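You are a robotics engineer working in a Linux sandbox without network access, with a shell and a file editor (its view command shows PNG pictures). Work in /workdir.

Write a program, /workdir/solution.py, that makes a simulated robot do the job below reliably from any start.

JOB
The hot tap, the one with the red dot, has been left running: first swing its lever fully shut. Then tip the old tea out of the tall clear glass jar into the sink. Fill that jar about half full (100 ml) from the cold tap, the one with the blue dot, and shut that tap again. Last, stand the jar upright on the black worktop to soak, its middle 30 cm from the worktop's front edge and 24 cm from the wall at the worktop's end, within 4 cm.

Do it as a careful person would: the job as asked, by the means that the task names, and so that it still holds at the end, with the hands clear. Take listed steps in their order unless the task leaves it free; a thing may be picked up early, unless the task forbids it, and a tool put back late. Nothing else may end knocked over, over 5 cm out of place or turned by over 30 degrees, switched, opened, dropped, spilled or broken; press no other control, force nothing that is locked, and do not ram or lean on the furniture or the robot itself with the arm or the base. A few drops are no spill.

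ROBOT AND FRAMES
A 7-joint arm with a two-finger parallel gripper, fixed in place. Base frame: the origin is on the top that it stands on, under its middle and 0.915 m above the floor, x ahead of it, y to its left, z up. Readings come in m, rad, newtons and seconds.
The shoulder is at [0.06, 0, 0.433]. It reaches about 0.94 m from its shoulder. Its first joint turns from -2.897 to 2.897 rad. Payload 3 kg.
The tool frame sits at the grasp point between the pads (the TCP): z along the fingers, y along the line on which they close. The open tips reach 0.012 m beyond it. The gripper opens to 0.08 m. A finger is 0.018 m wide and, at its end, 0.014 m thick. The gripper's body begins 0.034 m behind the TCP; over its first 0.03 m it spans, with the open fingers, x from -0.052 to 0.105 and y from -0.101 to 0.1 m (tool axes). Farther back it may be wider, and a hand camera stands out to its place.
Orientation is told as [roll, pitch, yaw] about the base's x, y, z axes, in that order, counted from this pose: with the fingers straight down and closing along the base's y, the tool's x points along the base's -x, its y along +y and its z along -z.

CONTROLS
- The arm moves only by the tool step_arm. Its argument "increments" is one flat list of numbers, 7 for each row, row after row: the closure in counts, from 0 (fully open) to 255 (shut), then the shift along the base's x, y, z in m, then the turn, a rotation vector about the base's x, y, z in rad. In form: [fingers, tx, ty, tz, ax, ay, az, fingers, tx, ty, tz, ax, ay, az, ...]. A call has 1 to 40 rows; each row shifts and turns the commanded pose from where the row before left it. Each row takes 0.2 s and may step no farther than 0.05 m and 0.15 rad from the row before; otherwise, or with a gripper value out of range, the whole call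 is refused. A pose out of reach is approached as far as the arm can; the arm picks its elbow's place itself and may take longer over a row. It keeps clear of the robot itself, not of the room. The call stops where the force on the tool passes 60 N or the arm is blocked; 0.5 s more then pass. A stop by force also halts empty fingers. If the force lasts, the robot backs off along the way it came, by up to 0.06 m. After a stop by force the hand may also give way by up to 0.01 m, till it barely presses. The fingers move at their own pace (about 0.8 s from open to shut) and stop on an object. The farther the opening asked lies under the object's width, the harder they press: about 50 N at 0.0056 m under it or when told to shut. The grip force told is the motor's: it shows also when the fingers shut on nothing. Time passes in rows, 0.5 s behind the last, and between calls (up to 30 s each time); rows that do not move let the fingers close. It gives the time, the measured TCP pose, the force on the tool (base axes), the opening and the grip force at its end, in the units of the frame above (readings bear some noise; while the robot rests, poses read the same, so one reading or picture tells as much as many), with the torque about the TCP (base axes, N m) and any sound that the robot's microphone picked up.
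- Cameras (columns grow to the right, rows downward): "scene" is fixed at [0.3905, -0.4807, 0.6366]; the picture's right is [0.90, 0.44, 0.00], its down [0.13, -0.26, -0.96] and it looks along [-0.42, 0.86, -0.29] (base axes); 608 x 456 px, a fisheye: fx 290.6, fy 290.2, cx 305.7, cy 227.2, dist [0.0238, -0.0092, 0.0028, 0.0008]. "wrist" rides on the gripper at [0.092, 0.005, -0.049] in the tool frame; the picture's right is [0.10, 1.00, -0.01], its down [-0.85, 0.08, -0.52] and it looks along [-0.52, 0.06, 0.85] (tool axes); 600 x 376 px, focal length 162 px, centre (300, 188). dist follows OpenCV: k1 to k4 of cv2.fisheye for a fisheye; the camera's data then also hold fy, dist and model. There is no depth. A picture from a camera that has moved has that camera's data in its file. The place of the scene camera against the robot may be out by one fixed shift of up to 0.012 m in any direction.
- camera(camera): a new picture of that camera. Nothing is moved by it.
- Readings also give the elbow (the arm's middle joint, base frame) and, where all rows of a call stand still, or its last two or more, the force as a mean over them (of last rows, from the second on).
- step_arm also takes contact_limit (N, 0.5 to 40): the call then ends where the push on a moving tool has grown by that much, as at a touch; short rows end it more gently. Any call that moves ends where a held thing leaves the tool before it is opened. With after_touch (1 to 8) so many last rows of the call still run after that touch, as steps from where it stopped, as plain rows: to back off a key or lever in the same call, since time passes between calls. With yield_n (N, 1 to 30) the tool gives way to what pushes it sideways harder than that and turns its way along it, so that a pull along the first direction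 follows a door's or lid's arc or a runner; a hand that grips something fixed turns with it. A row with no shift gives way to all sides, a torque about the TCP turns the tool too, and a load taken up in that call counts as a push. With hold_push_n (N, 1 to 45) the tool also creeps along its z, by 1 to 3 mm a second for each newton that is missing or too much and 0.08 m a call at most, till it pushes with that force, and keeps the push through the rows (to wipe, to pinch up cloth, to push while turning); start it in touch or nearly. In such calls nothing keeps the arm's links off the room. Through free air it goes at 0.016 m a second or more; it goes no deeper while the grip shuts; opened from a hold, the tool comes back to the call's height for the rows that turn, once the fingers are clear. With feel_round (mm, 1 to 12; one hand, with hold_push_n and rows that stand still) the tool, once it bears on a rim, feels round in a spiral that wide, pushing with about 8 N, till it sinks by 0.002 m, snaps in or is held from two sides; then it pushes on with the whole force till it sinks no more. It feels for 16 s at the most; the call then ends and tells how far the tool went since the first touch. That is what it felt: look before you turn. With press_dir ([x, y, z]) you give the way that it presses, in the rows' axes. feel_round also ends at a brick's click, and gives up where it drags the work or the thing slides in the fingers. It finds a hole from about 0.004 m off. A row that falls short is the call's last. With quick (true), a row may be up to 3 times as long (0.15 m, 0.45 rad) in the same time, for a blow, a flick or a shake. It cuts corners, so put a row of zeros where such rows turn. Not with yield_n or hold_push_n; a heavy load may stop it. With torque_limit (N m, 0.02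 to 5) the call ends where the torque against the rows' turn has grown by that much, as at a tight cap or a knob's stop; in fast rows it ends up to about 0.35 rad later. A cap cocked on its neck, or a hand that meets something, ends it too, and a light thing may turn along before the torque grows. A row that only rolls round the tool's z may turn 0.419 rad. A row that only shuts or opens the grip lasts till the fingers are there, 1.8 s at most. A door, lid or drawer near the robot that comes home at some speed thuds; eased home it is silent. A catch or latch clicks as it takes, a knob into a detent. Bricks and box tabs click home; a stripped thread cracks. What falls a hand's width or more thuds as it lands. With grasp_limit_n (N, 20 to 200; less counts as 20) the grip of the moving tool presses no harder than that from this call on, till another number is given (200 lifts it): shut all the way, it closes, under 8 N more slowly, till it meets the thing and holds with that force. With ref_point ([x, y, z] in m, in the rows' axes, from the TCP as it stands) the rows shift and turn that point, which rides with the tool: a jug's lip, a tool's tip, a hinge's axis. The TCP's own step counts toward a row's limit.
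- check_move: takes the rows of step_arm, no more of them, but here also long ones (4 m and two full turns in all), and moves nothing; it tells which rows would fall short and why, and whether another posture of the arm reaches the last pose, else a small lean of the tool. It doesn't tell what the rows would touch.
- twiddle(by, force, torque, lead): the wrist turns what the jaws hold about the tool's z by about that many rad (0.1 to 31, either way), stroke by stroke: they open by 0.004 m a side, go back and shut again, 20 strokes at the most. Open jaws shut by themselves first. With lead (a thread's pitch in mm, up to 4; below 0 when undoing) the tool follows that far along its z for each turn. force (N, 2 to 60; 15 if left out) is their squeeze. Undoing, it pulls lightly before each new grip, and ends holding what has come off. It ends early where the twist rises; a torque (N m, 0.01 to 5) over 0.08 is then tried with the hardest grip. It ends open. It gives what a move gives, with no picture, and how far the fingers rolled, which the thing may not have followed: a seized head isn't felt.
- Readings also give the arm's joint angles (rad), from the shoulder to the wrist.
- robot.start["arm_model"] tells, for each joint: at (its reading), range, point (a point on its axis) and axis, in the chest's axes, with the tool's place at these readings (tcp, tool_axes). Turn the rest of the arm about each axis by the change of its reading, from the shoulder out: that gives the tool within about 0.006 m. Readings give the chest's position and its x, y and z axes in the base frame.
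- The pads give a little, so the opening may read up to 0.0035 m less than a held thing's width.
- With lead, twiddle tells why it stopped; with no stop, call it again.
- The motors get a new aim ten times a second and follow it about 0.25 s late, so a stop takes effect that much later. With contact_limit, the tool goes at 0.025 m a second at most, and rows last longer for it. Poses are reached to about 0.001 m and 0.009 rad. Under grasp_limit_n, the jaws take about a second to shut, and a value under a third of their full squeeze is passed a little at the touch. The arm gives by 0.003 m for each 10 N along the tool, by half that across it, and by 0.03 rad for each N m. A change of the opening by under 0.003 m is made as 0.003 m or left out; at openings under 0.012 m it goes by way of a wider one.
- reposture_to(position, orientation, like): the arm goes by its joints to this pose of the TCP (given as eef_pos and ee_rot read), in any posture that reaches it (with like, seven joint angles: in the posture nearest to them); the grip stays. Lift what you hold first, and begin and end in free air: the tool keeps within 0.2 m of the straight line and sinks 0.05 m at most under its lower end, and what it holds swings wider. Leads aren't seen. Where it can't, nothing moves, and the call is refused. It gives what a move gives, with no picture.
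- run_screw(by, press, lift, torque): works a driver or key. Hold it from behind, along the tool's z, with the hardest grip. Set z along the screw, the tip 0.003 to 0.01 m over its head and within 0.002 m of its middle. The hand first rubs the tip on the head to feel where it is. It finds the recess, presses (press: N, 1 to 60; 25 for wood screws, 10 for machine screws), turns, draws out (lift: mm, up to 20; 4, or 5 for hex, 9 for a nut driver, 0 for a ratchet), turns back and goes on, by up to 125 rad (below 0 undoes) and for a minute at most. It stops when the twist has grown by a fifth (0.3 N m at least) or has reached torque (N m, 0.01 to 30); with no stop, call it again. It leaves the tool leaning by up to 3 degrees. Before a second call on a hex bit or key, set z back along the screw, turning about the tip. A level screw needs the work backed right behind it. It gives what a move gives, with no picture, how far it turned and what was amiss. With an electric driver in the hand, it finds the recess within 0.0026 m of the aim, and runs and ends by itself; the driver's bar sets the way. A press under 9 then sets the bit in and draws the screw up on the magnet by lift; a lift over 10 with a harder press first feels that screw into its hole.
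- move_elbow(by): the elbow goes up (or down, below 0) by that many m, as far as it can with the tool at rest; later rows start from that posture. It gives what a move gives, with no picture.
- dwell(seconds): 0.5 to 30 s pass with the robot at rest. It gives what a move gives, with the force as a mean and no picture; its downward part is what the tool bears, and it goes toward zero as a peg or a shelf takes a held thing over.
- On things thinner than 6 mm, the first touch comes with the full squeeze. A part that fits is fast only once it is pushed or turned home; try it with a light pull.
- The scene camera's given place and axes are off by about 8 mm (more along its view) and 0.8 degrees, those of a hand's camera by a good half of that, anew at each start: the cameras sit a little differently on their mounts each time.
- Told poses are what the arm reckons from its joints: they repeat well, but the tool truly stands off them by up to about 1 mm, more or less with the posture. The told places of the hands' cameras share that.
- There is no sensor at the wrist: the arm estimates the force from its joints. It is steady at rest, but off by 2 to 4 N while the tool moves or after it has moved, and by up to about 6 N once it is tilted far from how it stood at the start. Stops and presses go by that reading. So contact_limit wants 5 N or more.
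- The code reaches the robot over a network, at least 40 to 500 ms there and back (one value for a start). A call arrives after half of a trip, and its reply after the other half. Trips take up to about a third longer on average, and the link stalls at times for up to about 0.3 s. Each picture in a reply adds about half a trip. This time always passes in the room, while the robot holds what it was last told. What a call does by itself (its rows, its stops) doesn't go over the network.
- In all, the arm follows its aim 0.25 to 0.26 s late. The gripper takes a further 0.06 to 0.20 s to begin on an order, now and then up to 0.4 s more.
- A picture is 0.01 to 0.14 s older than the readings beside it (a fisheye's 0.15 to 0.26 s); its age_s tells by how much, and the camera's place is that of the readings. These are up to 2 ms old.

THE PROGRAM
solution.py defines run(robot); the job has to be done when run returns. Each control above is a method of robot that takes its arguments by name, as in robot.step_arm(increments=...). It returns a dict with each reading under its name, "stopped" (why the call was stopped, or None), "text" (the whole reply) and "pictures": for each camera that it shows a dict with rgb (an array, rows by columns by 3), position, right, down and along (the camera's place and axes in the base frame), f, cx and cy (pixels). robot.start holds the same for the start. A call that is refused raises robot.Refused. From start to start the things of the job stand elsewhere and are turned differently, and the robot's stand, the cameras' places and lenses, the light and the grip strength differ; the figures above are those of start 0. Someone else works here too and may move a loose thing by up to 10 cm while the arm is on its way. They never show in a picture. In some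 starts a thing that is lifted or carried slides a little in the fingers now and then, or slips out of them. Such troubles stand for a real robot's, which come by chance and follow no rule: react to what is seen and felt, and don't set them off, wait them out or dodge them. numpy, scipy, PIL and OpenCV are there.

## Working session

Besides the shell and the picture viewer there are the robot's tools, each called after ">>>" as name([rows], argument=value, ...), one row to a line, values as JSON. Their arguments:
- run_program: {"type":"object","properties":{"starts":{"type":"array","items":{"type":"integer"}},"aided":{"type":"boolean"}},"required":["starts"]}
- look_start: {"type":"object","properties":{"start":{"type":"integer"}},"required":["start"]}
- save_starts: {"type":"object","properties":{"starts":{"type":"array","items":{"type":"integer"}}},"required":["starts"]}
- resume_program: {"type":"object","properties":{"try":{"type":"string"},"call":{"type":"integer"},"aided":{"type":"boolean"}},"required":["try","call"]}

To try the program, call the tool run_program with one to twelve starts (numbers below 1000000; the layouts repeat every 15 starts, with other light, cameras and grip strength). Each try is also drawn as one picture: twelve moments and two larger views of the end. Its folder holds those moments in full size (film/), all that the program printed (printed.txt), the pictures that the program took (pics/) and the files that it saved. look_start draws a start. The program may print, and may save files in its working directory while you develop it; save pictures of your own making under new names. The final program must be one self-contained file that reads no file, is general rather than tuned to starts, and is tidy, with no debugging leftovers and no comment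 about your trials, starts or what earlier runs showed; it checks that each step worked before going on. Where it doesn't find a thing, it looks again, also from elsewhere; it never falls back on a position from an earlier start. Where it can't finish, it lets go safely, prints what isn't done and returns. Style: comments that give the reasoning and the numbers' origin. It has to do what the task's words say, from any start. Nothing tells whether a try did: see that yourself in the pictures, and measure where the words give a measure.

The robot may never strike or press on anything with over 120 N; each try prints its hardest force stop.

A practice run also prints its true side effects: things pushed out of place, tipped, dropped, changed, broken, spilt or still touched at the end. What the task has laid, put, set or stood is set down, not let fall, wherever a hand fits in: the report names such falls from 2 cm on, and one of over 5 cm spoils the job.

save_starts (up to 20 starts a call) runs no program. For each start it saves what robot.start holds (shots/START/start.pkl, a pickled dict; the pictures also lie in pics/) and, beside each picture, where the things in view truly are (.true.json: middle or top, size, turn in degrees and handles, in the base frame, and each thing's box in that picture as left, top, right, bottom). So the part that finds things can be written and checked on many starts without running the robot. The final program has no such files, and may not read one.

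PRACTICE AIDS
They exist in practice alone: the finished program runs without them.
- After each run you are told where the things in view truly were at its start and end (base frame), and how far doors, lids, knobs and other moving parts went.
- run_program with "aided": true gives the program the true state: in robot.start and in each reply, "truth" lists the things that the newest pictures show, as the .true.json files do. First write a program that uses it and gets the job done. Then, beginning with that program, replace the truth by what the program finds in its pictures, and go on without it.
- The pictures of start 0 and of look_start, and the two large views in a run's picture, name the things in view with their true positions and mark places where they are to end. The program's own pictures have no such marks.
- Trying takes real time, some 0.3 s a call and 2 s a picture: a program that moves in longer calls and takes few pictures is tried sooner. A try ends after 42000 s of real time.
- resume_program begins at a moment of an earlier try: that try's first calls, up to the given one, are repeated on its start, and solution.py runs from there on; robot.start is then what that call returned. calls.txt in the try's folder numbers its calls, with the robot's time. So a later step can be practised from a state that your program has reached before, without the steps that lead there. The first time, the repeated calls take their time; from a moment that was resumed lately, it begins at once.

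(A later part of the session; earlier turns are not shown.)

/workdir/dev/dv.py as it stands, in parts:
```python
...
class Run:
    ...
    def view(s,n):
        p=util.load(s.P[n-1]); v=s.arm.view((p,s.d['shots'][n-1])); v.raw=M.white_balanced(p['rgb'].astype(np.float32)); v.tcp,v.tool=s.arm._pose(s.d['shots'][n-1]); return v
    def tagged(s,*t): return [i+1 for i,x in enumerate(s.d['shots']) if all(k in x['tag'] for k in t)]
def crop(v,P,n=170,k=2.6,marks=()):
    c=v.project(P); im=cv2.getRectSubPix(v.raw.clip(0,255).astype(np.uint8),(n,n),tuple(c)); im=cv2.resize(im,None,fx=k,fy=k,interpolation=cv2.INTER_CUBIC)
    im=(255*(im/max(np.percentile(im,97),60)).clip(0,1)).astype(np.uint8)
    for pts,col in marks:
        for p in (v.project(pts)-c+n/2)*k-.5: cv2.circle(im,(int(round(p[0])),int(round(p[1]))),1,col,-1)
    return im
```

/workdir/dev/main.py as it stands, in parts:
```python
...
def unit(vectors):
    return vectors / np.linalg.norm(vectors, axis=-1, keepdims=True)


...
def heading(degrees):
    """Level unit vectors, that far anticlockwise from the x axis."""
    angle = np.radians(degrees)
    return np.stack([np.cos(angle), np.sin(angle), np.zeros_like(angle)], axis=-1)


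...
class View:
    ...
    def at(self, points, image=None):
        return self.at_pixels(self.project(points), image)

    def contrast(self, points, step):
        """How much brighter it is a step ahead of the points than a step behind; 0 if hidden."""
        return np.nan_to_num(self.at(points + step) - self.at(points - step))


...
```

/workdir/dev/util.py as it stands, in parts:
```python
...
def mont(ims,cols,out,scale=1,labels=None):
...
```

>>> run_program(starts=[1,6,26,100,102,103,104,105,107,109,113,114])

```text
start 1: the program ran to its end; ended at 283 s after 152 calls; force stops 0; side effects: none; picture: runs/010_start1/film.png
truly, at the start (base frame, m): hot tap lever middle [0.05, 0.381, 0.132], turned to 40.0 degrees (shut 0.0, open 90.0); small glass jar middle [0.504, 0.56, 0.047], turned 101.0 degrees; sink middle [0.075, 0.151, -0.086], turned -43.0 degrees; worktop end top [0.571, 0.592, -0.01], turned -43.0 degrees
truly, at the end (base frame, m): hot tap lever middle [0.048, 0.376, 0.132], turned to -0.0 degrees (shut 0.0, open 90.0); small glass jar middle [0.478, 0.62, 0.047], turned 100.0 degrees; sink middle [0.075, 0.151, -0.086], turned -43.0 degrees; worktop end top [0.571, 0.592, -0.01], turned -43.0 degrees; green tumbler middle [0.638, 0.686, 0.072], turned -43.0 degrees; glass ramekin middle [0.297, 0.698, 0.01], turned -51.0 degrees; cold tap lever middle [0.174, 0.504, 0.132], turned to -0.0 degrees (shut 0.0, open 90.0); glass ramekin middle [0.36, 0.762, 0.01], turned -28.0 degrees; pink dosing cup middle [0.215, 0.557, 0.019], turned -58.0 degrees; glass ramekin middle [0.417, 0.829, 0.01], turned 9.0 degrees; hand soap pump middle [0.113, 0.544, 0.181], slid to -0.0 (shut 0.0, open 0.013); hand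 soap bottle middle [0.11, 0.551, 0.073], turned 17.0 degrees
truly, parts that move: hot tap lever turns from 0 (shut) to 90 (open) degrees: 40 at the start, -0 to 40 on the way, -0 at the end; cold tap lever turns from 0 (shut) to 90 (open) degrees: 0 at the start, 0 to 17.3 on the way, -0 at the end; hand soap pump slides from 0 (shut) to 13 (open) mm: -0 at the start, -0 to -0 on the way, -0 at the end
Done: both taps are shut, and the jar stands in its place with about 100 ml.

start 6: the program ran to its end; ended at 37 s after 23 calls; force stops 0; side effects: none; picture: runs/010_start6/film.png
truly, at the start (base frame, m): hot tap lever middle [0.284, 0.219, 0.133], turned to 40.0 degrees (shut 0.0, open 90.0); small glass jar middle [0.702, -0.05, 0.048], turned -149.0 degrees; sink middle [0.146, 0.034, -0.086], turned -86.0 degrees; worktop end top [0.809, 0.021, -0.009], turned -86.0 degrees; hand soap pump middle [0.44, 0.297, 0.182], slid to -0.0 (shut 0.0, open 0.013); cold tap lever middle [0.458, 0.226, 0.133], turned to 0.0 degrees (shut 0.0, open 90.0); hand soap bottle middle [0.443, 0.303, 0.074], turned -26.0 degrees; bottle brush middle [0.144, 0.278, 0.014], turned 4.0 degrees; pink dosing cup middle [0.596, 0.203, 0.02], turned -136.0 degrees; sink window sash middle [0.467, 0.445, 0.666], turned to 0.0 degrees (shut 0.0, open 60.0)
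truly, at the end (base frame, m): hot tap lever middle [0.278, 0.217, 0.133], turned to -0.0 degrees (shut 0.0, open 90.0); small glass jar middle [0.702, -0.05, 0.048], turned -149.0 degrees; sink middle [0.146, 0.034, -0.086], turned -86.0 degrees; cold tap lever middle [0.458, 0.226, 0.133], turned to 0.0 degrees (shut 0.0, open 90.0); hand soap pump middle [0.44, 0.297, 0.182], slid to -0.0 (shut 0.0, open 0.013); bottle brush middle [0.144, 0.278, 0.014], turned 4.0 degrees; hand soap bottle middle [0.443, 0.303, 0.074], turned -26.0 degrees; pink dosing cup middle [0.596, 0.203, 0.02], turned -136.0 degrees; sink plug middle [0.462, -0.005, -0.145], turned -138.0 degrees
truly, parts that move: hot tap lever turns from 0 (shut) to 90 (open) degrees: 40 at the start, -0 to 40 on the way, -0 at the end; hand soap pump slides from 0 (shut) to 13 (open) mm: -0 at the start, -0 to -0 on the way, -0 at the end; cold tap lever turns from 0 (shut) to 90 (open) degrees: 0 at the start, 0 to 0 on the way, 0 at the end; sink window sash turns from 0 (shut) to 60 (open) degrees: 0 at the start, 0 to 0 on the way, 0 at the end
Stopped: the arm did not get where it was sent (out of reach). Not done: shut the hot tap, tip the tea out, fill the jar, shut the cold tap, stand the jar in its place.
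While clearing up: the arm did not get where it was sent (out of reach).

start 26: the program ran to its end; ended at 228 s after 138 calls; force stops 0; side effects: none; picture: runs/010_start26/film.png
truly, at the start (base frame, m): hot tap lever middle [0.046, 0.428, 0.13], turned to 40.0 degrees (shut 0.0, open 90.0); small glass jar middle [0.617, 0.552, 0.046], turned -128.0 degrees; sink middle [0.09, 0.201, -0.088], turned -38.0 degrees; worktop end top [0.547, 0.682, -0.012], turned -38.0 degrees
truly, at the end (base frame, m): hot tap lever middle [0.044, 0.423, 0.13], turned to -0.0 degrees (shut 0.0, open 90.0); small glass jar middle [0.457, 0.702, 0.045], turned -119.0 degrees; sink middle [0.09, 0.201, -0.088], turned -38.0 degrees; worktop end top [0.547, 0.682, -0.012], turned -38.0 degrees; green tumbler middle [0.606, 0.781, 0.071], turned -38.0 degrees; pink dosing cup middle [0.235, 0.674, 0.017], turned -31.0 degrees; glass ramekin middle [0.337, 0.822, 0.008], turned 14.0 degrees; cold tap lever middle [0.159, 0.561, 0.13], turned to -0.0 degrees (shut 0.0, open 90.0); glass ramekin middle [0.256, 0.78, 0.008], turned -2.0 degrees; glass ramekin middle [0.357, 0.906, 0.008], turned -59.0 degrees; hand soap bottle middle [0.091, 0.602, 0.071], turned 22.0 degrees
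truly, parts that move: hot tap lever turns from 0 (shut) to 90 (open) degrees: 40 at the start, -0 to 40 on the way, -0 at the end; cold tap lever turns from 0 (shut) to 90 (open) degrees: 0 at the start, 0 to 13.2 on the way, -0 at the end; hand soap pump slides from 0 (shut) to 13 (open) mm: -0 at the start, -0 to -0 on the way, -0 at the end
Done: both taps are shut, and the jar stands in its place with about 100 ml.

start 100: the program ran to its end; ended at 240 s after 137 calls; force stops 0; side effects: none; picture: runs/010_start100/film.png
truly, at the start (base frame, m): hot tap lever middle [0.109, 0.407, 0.134], turned to 40.0 degrees (shut 0.0, open 90.0); small glass jar middle [0.509, 0.537, 0.049], turned 70.0 degrees; sink middle [0.107, 0.176, -0.085], turned -50.0 degrees; worktop end top [0.65, 0.556, -0.008], turned -50.0 degrees; cold tap lever middle [0.246, 0.515, 0.134], turned to 0.0 degrees (shut 0.0, open 90.0); hand soap pump middle [0.19, 0.562, 0.183], slid to -0.0 (shut 0.0, open 0.013); hand soap bottle middle [0.188, 0.569, 0.075], turned 10.0 degrees; pink dosing cup middle [0.277, 0.562, 0.021], turned -91.0 degrees
truly, at the end (base frame, m): hot tap lever middle [0.106, 0.402, 0.134], turned to -0.0 degrees (shut 0.0, open 90.0); small glass jar middle [0.563, 0.596, 0.049], turned 71.0 degrees; sink middle [0.107, 0.176, -0.085], turned -50.0 degrees; worktop end top [0.65, 0.556, -0.008], turned -50.0 degrees; green tumbler middle [0.728, 0.641, 0.074], turned -50.0 degrees; glass ramekin middle [0.477, 0.732, 0.012], turned -78.0 degrees; glass ramekin middle [0.382, 0.703, 0.012], turned -30.0 degrees; cold tap lever middle [0.246, 0.515, 0.134], turned to -0.0 degrees (shut 0.0, open 90.0); pink dosing cup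 middle [0.277, 0.562, 0.021], turned -91.0 degrees; glass ramekin middle [0.524, 0.814, 0.012], turned -31.0 degrees; hand soap bottle middle [0.188, 0.569, 0.075], turned 10.0 degrees; sink plug middle [0.43, 0.371, -0.144], turned -3.0 degrees
truly, parts that move: hot tap lever turns from 0 (shut) to 90 (open) degrees: 40 at the start, -0 to 40 on the way, -0 at the end; cold tap lever turns from 0 (shut) to 90 (open) degrees: 0 at the start, 0 to 12.6 on the way, -0 at the end; hand soap pump slides from 0 (shut) to 13 (open) mm: -0 at the start, -0 to -0 on the way, -0 at the end
Done: both taps are shut, and the jar stands in its place with about 100 ml.

start 102: the program ran to its end; ended at 36 s after 23 calls; force stops 0; side effects: none; picture: runs/010_start102/film.png
truly, at the start (base frame, m): hot tap lever middle [0.313, 0.185, 0.129], turned to 40.0 degrees (shut 0.0, open 90.0); small glass jar middle [0.795, -0.061, 0.044], turned 104.0 degrees; sink middle [0.152, 0.019, -0.09], turned -94.0 degrees; worktop end top [0.807, -0.081, -0.013], turned -94.0 degrees; cold tap lever middle [0.487, 0.169, 0.129], turned to 0.0 degrees (shut 0.0, open 90.0)
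truly, at the end (base frame, m): hot tap lever middle [0.307, 0.184, 0.129], turned to -0.0 degrees (shut 0.0, open 90.0); small glass jar middle [0.795, -0.061, 0.044], turned 104.0 degrees; sink middle [0.152, 0.019, -0.09], turned -94.0 degrees; worktop end top [0.807, -0.081, -0.013], turned -94.0 degrees; cold tap lever middle [0.487, 0.169, 0.129], turned to 0.0 degrees (shut 0.0, open 90.0); hand soap pump middle [0.478, 0.241, 0.177], slid to -0.0 (shut 0.0, open 0.013); bottle brush middle [0.157, 0.268, 0.01], turned -4.0 degrees; hand soap bottle middle [0.482, 0.247, 0.07], turned -33.0 degrees; pink dosing cup middle [0.595, 0.18, 0.016], turned -100.0 degrees
truly, parts that move: hot tap lever turns from 0 (shut) to 90 (open) degrees: 40 at the start, -0 to 40 on the way, -0 at the end; cold tap lever turns from 0 (shut) to 90 (open) degrees: 0 at the start, 0 to 0 on the way, 0 at the end; hand soap pump slides from 0 (shut) to 13 (open) mm: -0 at the start, -0 to -0 on the way, -0 at the end
Stopped: the arm did not get where it was sent (out of reach). Not done: shut the hot tap, tip the tea out, fill the jar, shut the cold tap, stand the jar in its place.
While clearing up: the arm did not get where it was sent (out of reach).

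start 103: the program ran to its end; ended at 224 s after 138 calls; force stops 0; side effects: none; picture: runs/010_start103/film.png
truly, at the start (base frame, m): hot tap lever middle [0.039, 0.411, 0.132], turned to 40.0 degrees (shut 0.0, open 90.0); small glass jar middle [0.648, 0.503, 0.048], turned -1.0 degrees; sink middle [0.074, 0.183, -0.086], turned -41.0 degrees; worktop end top [0.55, 0.644, -0.01], turned -41.0 degrees
truly, at the end (base frame, m): small glass jar middle [0.46, 0.674, 0.048], turned 15.0 degrees; sink middle [0.074, 0.183, -0.086], turned -41.0 degrees; worktop end top [0.55, 0.644, -0.01], turned -41.0 degrees; green tumbler middle [0.614, 0.741, 0.073], turned -41.0 degrees; pink dosing cup middle [0.241, 0.654, 0.019], turned -94.0 degrees; glass ramekin middle [0.345, 0.79, 0.01], turned -81.0 degrees; glass ramekin middle [0.266, 0.749, 0.01], turned -11.0 degrees; cold tap lever middle [0.158, 0.54, 0.132], turned to -0.0 degrees (shut 0.0, open 90.0); glass ramekin middle [0.386, 0.868, 0.01], turned -8.0 degrees; hand soap pump middle [0.095, 0.577, 0.181], slid to -0.0 (shut 0.0, open 0.013); hand soap bottle middle [0.092, 0.583, 0.073], turned 20.0 degrees; sink plug middle [0.354, 0.383, -0.146], turned -81.0 degrees
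truly, parts that move: hot tap lever turns from 0 (shut) to 90 (open) degrees: 40 at the start, -0 to 40 on the way, -0 at the end; cold tap lever turns from 0 (shut) to 90 (open) degrees: 0 at the start, 0 to 12.3 on the way, -0 at the end; hand soap pump slides from 0 (shut) to 13 (open) mm: -0 at the start, -0 to -0 on the way, -0 at the end
Done: both taps are shut, and the jar stands in its place with about 100 ml.

start 104: the program ran to its end; ended at 243 s after 150 calls; force stops 0; side effects: none; picture: runs/010_start104/film.png
truly, at the start (base frame, m): hot tap lever middle [0.316, 0.218, 0.128], turned to 40.0 degrees (shut 0.0, open 90.0); small glass jar middle [0.731, 0.166, 0.043], turned 11.0 degrees; sink middle [0.175, 0.035, -0.091], turned -87.0 degrees; worktop end top [0.838, 0.01, -0.015], turned -87.0 degrees; cold tap lever middle [0.491, 0.221, 0.128], turned to 0.0 degrees (shut 0.0, open 90.0)
truly, at the end (base frame, m): hot tap lever middle [0.311, 0.215, 0.128], turned to -0.0 degrees (shut 0.0, open 90.0); small glass jar middle [0.796, 0.095, 0.043], turned -38.0 degrees; sink middle [0.175, 0.035, -0.091], turned -87.0 degrees; worktop end top [0.838, 0.01, -0.015], turned -87.0 degrees; green tumbler middle [0.952, 0.031, 0.068], turned -87.0 degrees; glass ramekin middle [0.806, 0.258, 0.005], turned -44.0 degrees; pink dosing cup middle [0.602, 0.248, 0.015], turned -120.0 degrees; glass ramekin middle [0.716, 0.287, 0.005], turned -95.0 degrees; cold tap lever middle [0.491, 0.221, 0.128], turned to -0.0 degrees (shut 0.0, open 90.0); glass ramekin middle [0.892, 0.288, 0.005], turned -40.0 degrees; hand soap bottle middle [0.477, 0.299, 0.068], turned -27.0 degrees
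truly, parts that move: hot tap lever turns from 0 (shut) to 90 (open) degrees: 40 at the start, -0 to 40 on the way, -0 at the end; cold tap lever turns from 0 (shut) to 90 (open) degrees: 0 at the start, 0 to 10.7 on the way, -0 at the end; hand soap pump slides from 0 (shut) to 13 (open) mm: -0 at the start, -0 to -0 on the way, -0 at the end
Done: both taps are shut, and the jar stands in its place with about 100 ml.

start 105: the program ran to its end; ended at 265 s after 164 calls; force stops 0; side effects: none; picture: runs/010_start105/film.png
truly, at the start (base frame, m): hot tap lever middle [0.296, 0.265, 0.137], turned to 40.0 degrees (shut 0.0, open 90.0); small glass jar middle [0.819, 0.109, 0.052], turned -133.0 degrees; sink middle [0.165, 0.075, -0.082], turned -84.0 degrees; worktop end top [0.827, 0.085, -0.005], turned -84.0 degrees; bottle brush middle [0.138, 0.321, 0.018], turned 6.0 degrees; hand soap pump middle [0.449, 0.348, 0.185], slid to -0.0 (shut 0.0, open 0.013); cold tap lever middle [0.47, 0.278, 0.137], turned to 0.0 degrees (shut 0.0, open 90.0); hand soap bottle middle [0.452, 0.354, 0.078], turned -24.0 degrees; pink dosing cup middle [0.532, 0.296, 0.024], turned -96.0 degrees
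truly, at the end (base frame, m): hot tap lever middle [0.29, 0.262, 0.137], turned to -0.0 degrees (shut 0.0, open 90.0); small glass jar middle [0.777, 0.166, 0.052], turned -134.0 degrees; sink middle [0.165, 0.075, -0.082], turned -84.0 degrees; worktop end top [0.827, 0.085, -0.005], turned -84.0 degrees; green tumbler middle [0.94, 0.112, 0.077], turned -84.0 degrees; glass ramekin middle [0.78, 0.336, 0.014], turned -73.0 degrees; glass ramekin middle [0.689, 0.343, 0.014], turned -72.0 degrees; cold tap lever middle [0.47, 0.278, 0.137], turned to -0.0 degrees (shut 0.0, open 90.0); pink dosing cup middle [0.532, 0.296, 0.024], turned -96.0 degrees; glass ramekin middle [0.868, 0.356, 0.014], turned -35.0 degrees; hand soap pump middle [0.449, 0.348, 0.185], slid to -0.0 (shut 0.0, open 0.013); hand soap bottle middle [0.452, 0.354, 0.078], turned -24.0 degrees; sink plug middle [0.508, 0.028, -0.141], turned -47.0 degrees
truly, parts that move: hot tap lever turns from 0 (shut) to 90 (open) degrees: 40 at the start, -0 to 40 on the way, -0 at the end; hand soap pump slides from 0 (shut) to 13 (open) mm: -0 at the start, -0 to -0 on the way, -0 at the end; cold tap lever turns from 0 (shut) to 90 (open) degrees: 0 at the start, 0 to 13.4 on the way, -0 at the end
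Done: both taps are shut, and the jar stands in its place with about 100 ml.

start 107: the program ran to its end; ended at 219 s after 142 calls; force stops 0; side effects: none; picture: runs/010_start107/film.png
truly, at the start (base frame, m): hot tap lever middle [0.127, 0.397, 0.134], turned to 40.0 degrees (shut 0.0, open 90.0); small glass jar middle [0.771, 0.483, 0.049], turned 70.0 degrees; sink middle [0.119, 0.166, -0.085], turned -52.0 degrees; worktop end top [0.673, 0.53, -0.008], turned -52.0 degrees; cold tap lever middle [0.268, 0.501, 0.134], turned to 0.0 degrees (shut 0.0, open 90.0); hand soap pump middle [0.213, 0.55, 0.183], slid to -0.0 (shut 0.0, open 0.013); hand soap bottle middle [0.211, 0.556, 0.075], turned 9.0 degrees; pink dosing cup middle [0.366, 0.579, 0.021], turned -56.0 degrees
truly, at the end (base frame, m): hot tap lever middle [0.124, 0.392, 0.134], turned to -0.0 degrees (shut 0.0, open 90.0); small glass jar middle [0.587, 0.577, 0.049], turned 82.0 degrees; sink middle [0.119, 0.166, -0.085], turned -52.0 degrees; worktop end top [0.673, 0.53, -0.008], turned -52.0 degrees; green tumbler middle [0.753, 0.614, 0.074], turned -52.0 degrees; pink dosing cup middle [0.366, 0.579, 0.021], turned -56.0 degrees; glass ramekin middle [0.495, 0.721, 0.012], turned -52.0 degrees; cold tap lever middle [0.268, 0.501, 0.134], turned to -0.0 degrees (shut 0.0, open 90.0); glass ramekin middle [0.416, 0.695, 0.012], turned -55.0 degrees; glass ramekin middle [0.544, 0.791, 0.012], turned -5.0 degrees; hand soap pump middle [0.213, 0.55, 0.183], slid to -0.0 (shut 0.0, open 0.013); hand soap bottle middle [0.211, 0.556, 0.075], turned 9.0 degrees
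truly, parts that move: hot tap lever turns from 0 (shut) to 90 (open) degrees: 40 at the start, -0 to 40 on the way, -0 at the end; cold tap lever turns from 0 (shut) to 90 (open) degrees: 0 at the start, 0 to 12.2 on the way, -0 at the end; hand soap pump slides from 0 (shut) to 13 (open) mm: -0 at the start, -0 to -0 on the way, -0 at the end
Done: both taps are shut, and the jar stands in its place with about 101 ml.

start 109: the program ran to its end; ended at 292 s after 167 calls; force stops 0; side effects: none; picture: runs/010_start109/film.png
truly, at the start (base frame, m): hot tap lever middle [0.084, 0.428, 0.136], turned to 40.0 degrees (shut 0.0, open 90.0); small glass jar middle [0.463, 0.664, 0.051], turned -49.0 degrees; sink middle [0.12, 0.2, -0.083], turned -40.0 degrees; worktop end top [0.593, 0.664, -0.007], turned -40.0 degrees; hand soap pump middle [0.138, 0.594, 0.184], slid to -0.0 (shut 0.0, open 0.013); cold tap lever middle [0.201, 0.557, 0.136], turned to 0.0 degrees (shut 0.0, open 90.0); hand soap bottle middle [0.135, 0.6, 0.076], turned 20.0 degrees; pink dosing cup middle [0.282, 0.628, 0.023], turned -37.0 degrees; bottle brush middle [-0.076, 0.353, 0.017], turned 50.0 degrees; sink window sash middle [0.052, 0.718, 0.668], turned to 0.0 degrees (shut 0.0, open 60.0)
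truly, at the end (base frame, m): hot tap lever middle [0.082, 0.423, 0.136], turned to -0.0 degrees (shut 0.0, open 90.0); small glass jar middle [0.501, 0.687, 0.051], turned -45.0 degrees; sink middle [0.12, 0.2, -0.083], turned -40.0 degrees; worktop end top [0.593, 0.664, -0.007], turned -40.0 degrees; green tumbler middle [0.656, 0.761, 0.076], turned -40.0 degrees; pink dosing cup middle [0.282, 0.628, 0.023], turned -37.0 degrees; glass ramekin middle [0.386, 0.815, 0.013], turned -40.0 degrees; cold tap lever middle [0.201, 0.557, 0.136], turned to -0.0 degrees (shut 0.0, open 90.0); glass ramekin middle [0.304, 0.773, 0.013], turned -55.0 degrees; glass ramekin middle [0.409, 0.893, 0.013], turned 1.0 degrees; hand soap bottle middle [0.135, 0.6, 0.076], turned 20.0 degrees
truly, parts that move: hot tap lever turns from 0 (shut) to 90 (open) degrees: 40 at the start, -0 to 40 on the way, -0 at the end; hand soap pump slides from 0 (shut) to 13 (open) mm: -0 at the start, -0 to -0 on the way, -0 at the end; cold tap lever turns from 0 (shut) to 90 (open) degrees: 0 at the start, 0 to 10.4 on the way, -0 at the end; sink window sash turns from 0 (shut) to 60 (open) degrees: 0 at the start, 0 to 0 on the way, 0 at the end
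Done: both taps are shut, and the jar stands in its place with about 102 ml.

start 113: the program ran to its end; ended at 249 s after 137 calls; force stops 0; side effects: none; picture: runs/010_start113/film.png
truly, at the start (base frame, m): hot tap lever middle [0.458, 0.187, 0.13], turned to 40.0 degrees (shut 0.0, open 90.0); small glass jar middle [0.844, -0.227, 0.045], turned -18.0 degrees; sink middle [0.297, 0.021, -0.089], turned -93.0 degrees; worktop end top [0.952, -0.078, -0.012], turned -93.0 degrees; cold tap lever middle [0.632, 0.171, 0.13], turned to 0.0 degrees (shut 0.0, open 90.0); hand soap pump middle [0.623, 0.243, 0.179], slid to -0.0 (shut 0.0, open 0.013); hand soap bottle middle [0.626, 0.249, 0.071], turned -33.0 degrees
truly, at the end (base frame, m): hot tap lever middle [0.452, 0.185, 0.13], turned to -0.0 degrees (shut 0.0, open 90.0); small glass jar middle [0.92, 0.01, 0.045], turned -3.0 degrees; sink middle [0.297, 0.021, -0.089], turned -93.0 degrees; worktop end top [0.952, -0.078, -0.012], turned -93.0 degrees; green tumbler middle [1.068, -0.07, 0.07], turned -93.0 degrees; glass ramekin middle [0.947, 0.18, 0.008], turned -104.0 degrees; glass ramekin middle [0.863, 0.201, 0.008], turned -59.0 degrees; pink dosing cup middle [0.752, 0.18, 0.017], turned -107.0 degrees; cold tap lever middle [0.632, 0.171, 0.13], turned to -0.0 degrees (shut 0.0, open 90.0); glass ramekin middle [1.037, 0.184, 0.008], turned -123.0 degrees; hand soap pump middle [0.623, 0.243, 0.179], slid to -0.0 (shut 0.0, open 0.013); hand soap bottle middle [0.626, 0.249, 0.071], turned -33.0 degrees; sink plug middle [0.647, -0.071, -0.148], turned -83.0 degrees
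truly, parts that move: hot tap lever turns from 0 (shut) to 90 (open) degrees: 40 at the start, -0 to 40 on the way, -0 at the end; cold tap lever turns from 0 (shut) to 90 (open) degrees: 0 at the start, 0 to 13.3 on the way, -0 at the end; hand soap pump slides from 0 (shut) to 13 (open) mm: -0 at the start, -0 to -0 on the way, -0 at the end
Done: both taps are shut, and the jar stands in its place with about 100 ml.

start 114: the program ran to its end; ended at 221 s after 140 calls; force stops 0; side effects: none; picture: runs/010_start114/film.png
truly, at the start (base frame, m): hot tap lever middle [0.39, 0.169, 0.129], turned to 40.0 degrees (shut 0.0, open 90.0); small glass jar middle [0.798, 0.02, 0.044], turned 85.0 degrees; sink middle [0.222, 0.01, -0.09], turned -96.0 degrees; worktop end top [0.873, -0.117, -0.013], turned -96.0 degrees; cold tap lever middle [0.563, 0.145, 0.129], turned to 0.0 degrees (shut 0.0, open 90.0); hand soap pump middle [0.557, 0.218, 0.177], slid to -0.0 (shut 0.0, open 0.013)
truly, at the end (base frame, m): hot tap lever middle [0.384, 0.167, 0.129], turned to -0.0 degrees (shut 0.0, open 90.0); small glass jar middle [0.839, -0.03, 0.044], turned 88.0 degrees; sink middle [0.222, 0.01, -0.09], turned -96.0 degrees; worktop end top [0.873, -0.117, -0.013], turned -96.0 degrees; green tumbler middle [0.989, -0.114, 0.069], turned -96.0 degrees; glass ramekin middle [0.877, 0.14, 0.007], turned -80.0 degrees; glass ramekin middle [0.794, 0.168, 0.007], turned -126.0 degrees; cold tap lever middle [0.563, 0.145, 0.129], turned to -0.0 degrees (shut 0.0, open 90.0); pink dosing cup middle [0.628, 0.132, 0.016], turned -69.0 degrees; glass ramekin middle [0.969, 0.142, 0.007], turned -142.0 degrees; hand soap pump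 middle [0.557, 0.218, 0.177], slid to -0.0 (shut 0.0, open 0.013); hand soap bottle middle [0.561, 0.224, 0.07], turned -36.0 degrees; sink plug middle [0.564, -0.084, -0.149], turned -84.0 degrees
truly, parts that move: hot tap lever turns from 0 (shut) to 90 (open) degrees: 40 at the start, -0 to 40 on the way, -0 at the end; cold tap lever turns from 0 (shut) to 90 (open) degrees: 0 at the start, 0 to 11.5 on the way, -0 at the end; hand soap pump slides from 0 (shut) to 13 (open) mm: -0 at the start, -0 to -0 on the way, -0 at the end
Done: both taps are shut, and the jar stands in its place with about 100 ml.
```

```bash
cd /workdir/dev; python ev.py 010; for s in 6 102; do grep "  step" ../runs/010_start$s/dev.txt | sed 's/ F .* q / /' | cut -c1-260 | tail -13; done
```

```text
010_start1 ml 100 level 44.5/42.0 mm flow 11.9 miss 0.16 lev 40 1 88 13 qj 0.82 qr 0.37 F 8 moved 0 slid 0 tea 0 t 282.7   OK about 100 ml.
010_start100 ml 100 level 48.0/45.0 mm flow 7.5 miss 0.16 lev 40 1 qj 0.71 qr 0.42 F 6 moved 0 slid 0 tea 0 t 239.9   OK about 100 ml.
010_start102 ml 0 level 0.0/0.0 mm flow 0.0 miss 0.15 lev 40 1 qj 9.00 qr 9.00 F 4 moved 0 slid 0 tea 0 t 36.0 {'out of reach, approached as far as the arm can'}  Stopped: the arm did not get where it was sent (out of reach). Not done: shut the hot tap, tip the tea out, fill the jar, shut the cold tap, stand the jar in its place.
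While clearing up: the arm did 
010_start103 ml 100 level 46.0/45.0 mm flow 7.5 miss 0.19 lev 40 1 qj 0.83 qr 0.45 F 9 moved 0 slid 0 tea 0 t 223.3   OK about 100 ml.
010_start104 ml 100 level 50.5/48.5 mm flow 5.4 miss 0.17 lev 40 0 qj 0.14 qr 0.56 F 8 moved 1 slid 0 tea 0 t 242.4   OK about 100 ml.
010_start105 ml 100 level 46.5/46.0 mm flow 7.9 miss 0.13 lev 40 -1 qj 0.69 qr 0.44 F 5 moved 0 slid 1 tea 0 t 264.4   OK about 100 ml.
010_start107 ml 101 level 48.0/46.5 mm flow 7.0 miss 0.17 lev 41 2 qj 0.58 qr 0.42 F 8 moved 0 slid 0 tea 0 t 218.7   OK about 101 ml.
010_start109 ml 102 level 46.5/45.0 mm flow 5.8 miss 0.11 lev 40 -2 qj 0.67 qr 0.48 F 13 moved 0 slid 1 tea 0 t 291.3   OK about 102 ml.
010_start113 ml 100 level 52.0/52.0 mm flow 7.1 miss 0.19 lev 40 0 qj 0.86 qr 0.42 F 8 moved 0 slid 0 tea 0 t 247.9   OK about 100 ml.
010_start114 ml 100 level 50.0/48.5 mm flow 6.2 miss 0.21 lev 40 1 qj 0.69 qr 0.52 F 9 moved 0 slid 0 tea 0 t 220.7   OK about 100 ml.
010_start26 ml 100 level 50.0/49.5 mm flow 7.2 miss 0.19 lev 40 0 qj 0.87 qr 0.57 F 5 moved 0 slid 0 tea 0 t 227.7   OK about 100 ml.
010_start6 ml 0 level 0.0/0.0 mm flow 0.0 miss 0.09 lev 40 0 qj 9.00 qr 9.00 F 5 moved 0 slid 0 tea 0 t 37.1 {'out of reach, approached as far as the arm can'}  Stopped: the arm did not get where it was sent (out of reach). Not done: shut the hot tap, tip the tea out, fill the jar, shut the cold tap, stand the jar in its place.
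While clearing up: the arm did 
8.7   step 4  [0.3827 0.0937 0.233 ] [0.7, 0.183, -0.826, 2.74, 1.339, 1.372, 0.248]  
11.0   step 7  [0.3647 0.124  0.2131] [0.922, -0.141, -0.569, 2.937, 2.218, 0.508, 0.298]  
13.0   step 6  [0.4555 0.1331 0.2029] [0.826, 0.222, -0.632, 2.58, 1.386, 0.927, 0.508]  
15.5   step 7  [0.4013 0.1234 0.2321] [0.897, 0.002, -0.63, 2.653, 0.628, 0.855, 0.567]  
17.3   step 5  [0.3109 0.1353 0.2036] [0.99, -0.12, -0.737, 2.96, 1.274, 0.74, 0.414]  
20.2   step 7  [0.3287 0.162  0.1829] [0.986, 0.188, -0.641, 2.697, 1.007, 1.025, 0.258]  
22.4   step 8 {'contact_limit': 10} [0.33   0.1622 0.1442] [0.983, 0.358, -0.606, 2.646, 1.155, 1.047, 0.133]  
29.3   step 31  [0.2802 0.1475 0.1435] [0.958, 0.187, -0.564, 2.944, 1.777, 0.869, 0.084]  
32.0   step 17 {'contact_limit': 10} [0.2756 0.1484 0.1435] [0.956, 0.171, -0.546, 2.979, 1.93, 0.871, 0.059] STOP stopped in row 11: the force on the tool changed by as much  EXTRA {'stopped in row 11': "the force on the tool changed by as much as was asked; 
33.5   step 4  [0.2915 0.1478 0.1434] [0.946, 0.19, -0.552, 2.929, 1.822, 0.857, 0.11]  
34.7   step 3  [0.2936 0.1486 0.1845] [0.932, -0.049, -0.574, 2.995, 1.653, 0.733, 0.262]  
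35.7   step 9  [0.2942 0.1489 0.2063] [0.497, -0.162, -0.134, 3.033, 1.567, 0.731, 0.384]  EXTRA {'out of reach, approached as far as the arm can': 'row 1 (row 1: joint 4 at its end (1 is at the shoulder); short by 0.01 m and 0.0 rad)'}
37.1   step 3  [0.2953 0.1488 0.2082] [0.309, -0.169, 0.059, 3.033, 1.569, 0.761, 0.394]  EXTRA {'out of reach, approached as far as the arm can': 'row 1 (row 1: joint 4 at its end (1 is at the shoulder); short by 0.009 m and 0.0 rad)'}
8.8   step 4  [0.3814 0.0925 0.2438] [0.377, 0.112, -0.675, 2.751, 1.271, 1.333, 0.29]  
10.7   step 6  [0.3637 0.123  0.2227] [0.672, -0.195, -0.471, 2.958, 2.131, 0.475, 0.367]  
12.5   step 6  [0.4542 0.1311 0.2116] [0.588, 0.171, -0.555, 2.597, 1.335, 0.904, 0.524]  
14.6   step 7  [0.4003 0.1224 0.2435] [0.637, -0.04, -0.534, 2.66, 0.572, 0.885, 0.595]  
16.2   step 5  [0.3098 0.1349 0.2137] [0.644, -0.175, -0.562, 2.983, 1.199, 0.745, 0.464]  
19.3   step 7  [0.332  0.1689 0.1773] [0.756, 0.208, -0.55, 2.684, 1.012, 1.018, 0.248]  
21.5   step 8 {'contact_limit': 10} [0.3319 0.1678 0.1384] [0.726, 0.36, -0.494, 2.634, 1.126, 1.014, 0.141]  
28.2   step 31  [0.2829 0.1526 0.1381] [0.689, 0.208, -0.449, 2.929, 1.777, 0.867, 0.054]  
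30.9   step 17 {'contact_limit': 10} [0.2783 0.1549 0.1383] [0.695, 0.192, -0.429, 2.96, 1.911, 0.859, 0.051] STOP stopped in row 10: the force on the tool changed by as much  EXTRA {'stopped in row 10': "the force on the tool changed by as much as was asked; 
32.2   step 4  [0.2953 0.1535 0.1371] [0.677, 0.22, -0.44, 2.909, 1.822, 0.867, 0.082]  
33.4   step 3  [0.2953 0.1539 0.1782] [0.679, -0.012, -0.452, 2.985, 1.681, 0.744, 0.234]  
34.8   step 10  [0.2961 0.1546 0.2062] [0.541, -0.169, -0.321, 3.03, 1.543, 0.696, 0.387]  EXTRA {'out of reach, approached as far as the arm can': 'row 1 (row 1: joint 4 at its end (1 is at the shoulder); short by 0.006 m and 0.0 rad)'}
36.0   step 3  [0.2965 0.1547 0.2078] [0.3, -0.169, -0.073, 3.032, 1.552, 0.735, 0.394]  EXTRA {'out of reach, approached as far as the arm can': 'row 1 (row 1: joint 4 at its end (1 is at the shoulder); short by 0.004 m and 0.0 rad)'}
```

```bash
cd /workdir/dev; grep -v "  step" ../runs/010_start1/dev.txt | grep -A9 "> open" | cut -c1-150; grep -h "mouth jar.* q 0.[56]" ../runs/010*/dev.txt; grep -h -B2 -A8 "is_firm -> False" ../runs/010*/dev.txt | sed 's/ q \[.*\] / /' | cut -c1-150
cat > t7.py <<'E'
from dv import *
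import os
ims=[];lab=[]
def ridge(view,outlet):
    aside = M.unit(np.cross(outlet - view.position, M.UP))
    sheet = (outlet - np.linspace(0.02, 0.085, 24)[:, None, None] * M.UP + np.linspace(-0.008, 0.008, 33)[:, None] * aside)
    r = np.nan_to_num(view.at(sheet) - np.maximum(view.at(sheet + 0.005 * aside), view.at(sheet - 0.005 * aside)))
    return np.median(r, axis=0).max(), np.median(r.max(1)), np.percentile(r.max(1),70)
for d in sorted(glob.glob('../runs/010*')):
    r=Run(os.path.basename(d)); out=[]
    for k,n in enumerate(r.tagged('_leave_and_watch')):
        v=r.view(n); o=r.d['dots'][min(k,1)]+M.OUTLET; out.append('%.2f/%.2f/%.2f'%ridge(v,o))
        if d.endswith(('t1','104','109')): ims.append(crop(v,o-[0,0,.04],90,1.8)); lab.append(d[-4:]+' %d'%n)
    print(d[12:],*out)
util.mont(ims,10,'a.png',1,lab)
E
python t7.py
```

```text
117.3 > open 1
134.9 water_runs -> False
137.3 > inspect [[0.3076 0.2294 0.1515]
 [0.4877 0.2253 0.1501]]
149.6 adjust_dots -> (array([[0.308 , 0.2295, 0.151 ],
       [0.4878, 0.2249, 0.1502]]), array([ 0.0003,  0.0004,  0.0002,  0.0014, -0.0012,  0.0014]), np.float64(0.10674910414071093))
149.6 lever_angle -> 88.0
149.6 lever_angle -> 13.0
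165.2 water_runs -> True
165.2 > take
45.5 mouth jar_match [0.7407 0.1323 0.0979] q 0.56 hand [ -88.9 -310.9  252.4] pic 11 cpu 0.2
45.5 mouth jar_match [0.738  0.1271 0.1005] q 0.68 hand [ -87.2 -306.5  247.9] pic 11 cpu 0.2
46.6 mouth jar_match [0.8256 0.0216 0.1088] q 0.69 hand [ -74.7 -147.9  300. ] pic 11 cpu 0.3
43.7 mouth jar_match [ 0.9035 -0.0981  0.1076] q 0.58 hand [-70.7 -18.  319.3] pic 11 cpu 0.3
43.7 mouth jar_match [ 0.9023 -0.0982  0.1076] q 0.67 hand [-71.  -18.2 318.1] pic 11 cpu 0.2
49.4 mouth jar_match [0.8072 0.0797 0.1065] q 0.67 hand [ -88.2 -245.3  246.4] pic 11 cpu 0.3
44.6 mouth jar_match [0.7921 0.0993 0.102 ] q 0.69 hand [ -83.2 -271.7  247.5] pic 11 cpu 0.3
144.6   step 16  [0.4619 0.025  0.1062] F [-2.3, 1.1, -1.1] gap 0.0588 52.0  
144.6 mouth rim_match [0.4711 0.0385 0.1587] q 0.44 hand [54.5  2.1  7.1] pic 28 cpu 0.2
144.6 is_firm -> False
144.6 > put [ 0.7371 -0.0786 -0.012 ]
144.6 reaches -> True
144.6 _choose_yaw -> 23.91300792996993
149.0   step 16  [ 0.722  -0.0827  0.0946] F [-1.3, -1.5, -1.8] gap 0.0584 51.2  
149.0 mouth rim_match [ 0.7241 -0.0821  0.1326] q 0.74 hand [37.8  0.1 -4.5] pic 29 cpu 0.2
149.0 > lower
152.5   step 13 {'contact_limit': 6} [ 0.7225 -0.0827  0.0731] F [-1.2, -1.0, -0.3] gap 0.0584 51.3 STOP stopped in row 12: the force on the tool chan
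154.4   step 5  [ 0.7223 -0.0827  0.0728] F [-1.3, -0.8, -1.2] gap 0.08 0.0  
--
155.7   step 16  [0.5191 0.004  0.1072] F [-0.8, -2.7, -0.4] gap 0.0575 43.2  
155.7 mouth rim_match [0.5185 0.0049 0.1138] q 0.71 hand [ 6.6 -1.  -0.7] pic 28 cpu 0.2
155.7 is_firm -> False
155.7 > put [ 0.7953 -0.0983 -0.014 ]
155.7 reaches -> True
155.7 _choose_yaw -> 22.95151083133033
160.7   step 17  [ 0.7957 -0.0996  0.1386] F [-0.8, -1.9, -0.7] gap 0.0575 42.6  
160.7 mouth rim_match [ 0.7989 -0.0985  0.1423] q 0.67 hand [4.2 0.2 2.7] pic 29 cpu 0.2
160.7 > lower
165.3   step 17 {'contact_limit': 6} [ 0.7969 -0.099   0.1051] F [-1.5, -1.2, 0.3] gap 0.0575 42.4 STOP stopped in row 17: the force on the tool chang
167.4   step 5  [ 0.796  -0.0992  0.1049] F [-1.1, -0.5, 1.1] gap 0.0799 0.0  
start1 -0.02/-0.01/-0.00 0.06/0.65/0.67 0.61/0.64/0.65 0.00/0.01/0.02
start100 -0.02/-0.02/-0.01 0.37/0.52/0.59 -0.00/0.01/0.01
start102
start103 -0.03/-0.00/0.00 0.57/0.61/0.69 -0.00/0.02/0.03
start104 -0.01/0.01/0.02 0.52/0.59/0.83 0.00/0.01/0.02
start105 -0.03/-0.00/0.01 0.24/0.60/0.66 0.00/0.01/0.01
start107 -0.02/-0.01/0.00 0.65/0.66/0.70 -0.00/0.01/0.01
start109 -0.00/0.01/0.02 0.54/0.58/0.67 0.01/0.03/0.04
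start113 -0.05/-0.02/-0.02 0.43/0.50/0.54 0.00/0.01/0.01
start114 -0.00/0.02/0.03 0.42/0.61/0.78 0.00/0.02/0.03
start26 -0.04/-0.01/-0.01 0.44/0.58/0.59 -0.00/0.01/0.02
start6
```

View /workdir/dev/a.png

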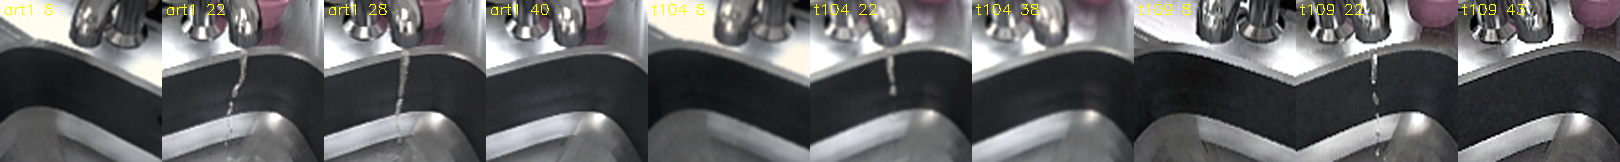

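```bash
cd /workdir/dev; grep -B12 "is_firm -> False" ../runs/010_start109/dev.txt | sed 's/ q \[.*\] / /' | cut -c1-150 | grep "step\|mouth"
cat > t7.py <<'E'
from dv import *
ims=[];lab=[]
for name,ns in (('010_start105',(17,28)),('010_start109',(28,29)),('010_start1',(17,)),('010_start107',(18,))):
    r=Run(name)
    for n in ns:
        v=r.view(n); m=r.mouth[n]; ims.append(crop(v,m,180,1.6,[(m+.0237*M.heading(np.arange(0,360,15.)),(255,0,0))])); lab.append(name[9:]+' %d'%n)
util.mont(ims,6,'a.png',1,lab)
E
python t7.py
```

```text
148.1   step 5  [ 0.7949 -0.0991  0.0699] F [-2.1, -1.7, 0.9] gap 0.0588 42.4  
149.6   step 4  [ 0.7944 -0.099   0.106 ] F [-0.5, -0.8, -0.4] gap 0.0588 42.4  
149.6 mouth rim_match [ 0.7962 -0.0982  0.1451] q 0.80 hand [38.8  0.1 -4.9] pic 27 cpu 0.2
151.6   step 2  [ 0.7937 -0.0993  0.1054] F [-1.1, 0.2, -0.4] gap 0.0588 43.0  
155.7   step 16  [0.5191 0.004  0.1072] F [-0.8, -2.7, -0.4] gap 0.0575 43.2  
155.7 mouth rim_match [0.5185 0.0049 0.1138] q 0.71 hand [ 6.6 -1.  -0.7] pic 28 cpu 0.2
```

View /workdir/dev/a.png

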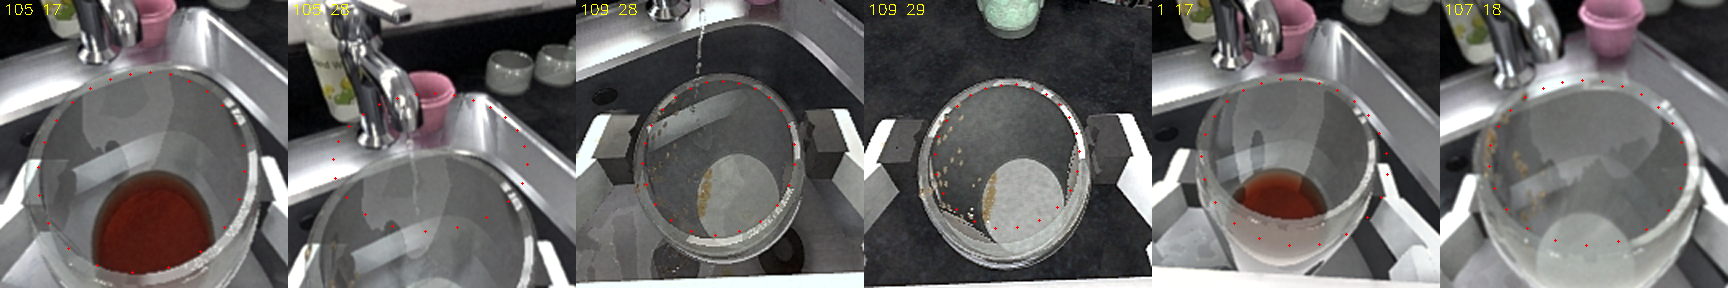

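```bash
cd /workdir/dev
cat > t7.py <<'E'
from dv import *
import os,re
np.set_printoptions(precision=2)
for d in sorted(glob.glob('../runs/010*')):
    r=Run(os.path.basename(d)); W=np.array([re.findall(r'[-\d.]+',l.split('->')[1]) for l in r.log if 'weigh ->' in l][1:],float)
    if len(W)>2: print(d[17:],np.round(100*(W[:,1]-np.polyval(np.polyfit(*W.T,1),W[:,0]))).astype(int))
r=Run('010_start1'); dot=r.d['dots'][0]
angles = np.arange(-10.0, 101.0)
ahead, aside = M.heading(angles - 90)[:, None, None], M.heading(angles)[:, None, None]
spine = dot - 0.004 * M.UP + np.linspace(0.028, 0.068, 21)[:, None, None] * ahead
widths = (.0075 + np.linspace(-0.004, 0.002, 7))[:, None]
for n in range(23,28):
    view=r.view(n)
    print(n,view.position-dot,[np.abs(np.median(view.contrast(spine + side * widths * aside, 0.001 * aside), axis=1)).mean(1)[[10,98]] for side in(-1,1)])
E
python t7.py
```

```text
1 [ 0 -1  0]
100 [ 1  0  0 -2 -1  2]
103 [ 1  0 -2  0  0  1  0]
104 [ 2 -1 -1  0  1  0 -1  2 -1  0]
105 [ 1 -2  0  0  1  0]
107 [ 2  1 -1 -3 -1  2 -1  1]
109 [ 1  3  1 -1 -3 -4 -1  2  2]
113 [-1 -2  4  0  1 -2]
114 [ 0  1  1  0  0 -2 -1  1  1]
26 [ 1  0 -1 -1 -1  1  1]
23 [ 0.09 -0.14  0.2 ] [array([0.09, 0.02], dtype=float32), array([0.24, 0.01], dtype=float32)]
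24 [ 0.08 -0.07  0.18] [array([0.  , 0.22], dtype=float32), array([0.  , 0.01], dtype=float32)]
25 [ 0.16 -0.06  0.17] [array([0.06, 0.24], dtype=float32), array([0.24, 0.17], dtype=float32)]
26 [ 0.07 -0.05  0.19] [array([0.08, 0.18], dtype=float32), array([0.16, 0.03], dtype=float32)]
27 [ 0.01 -0.05  0.17] [array([0.07, 0.38], dtype=float32), array([0.22, 0.11], dtype=float32)]
```

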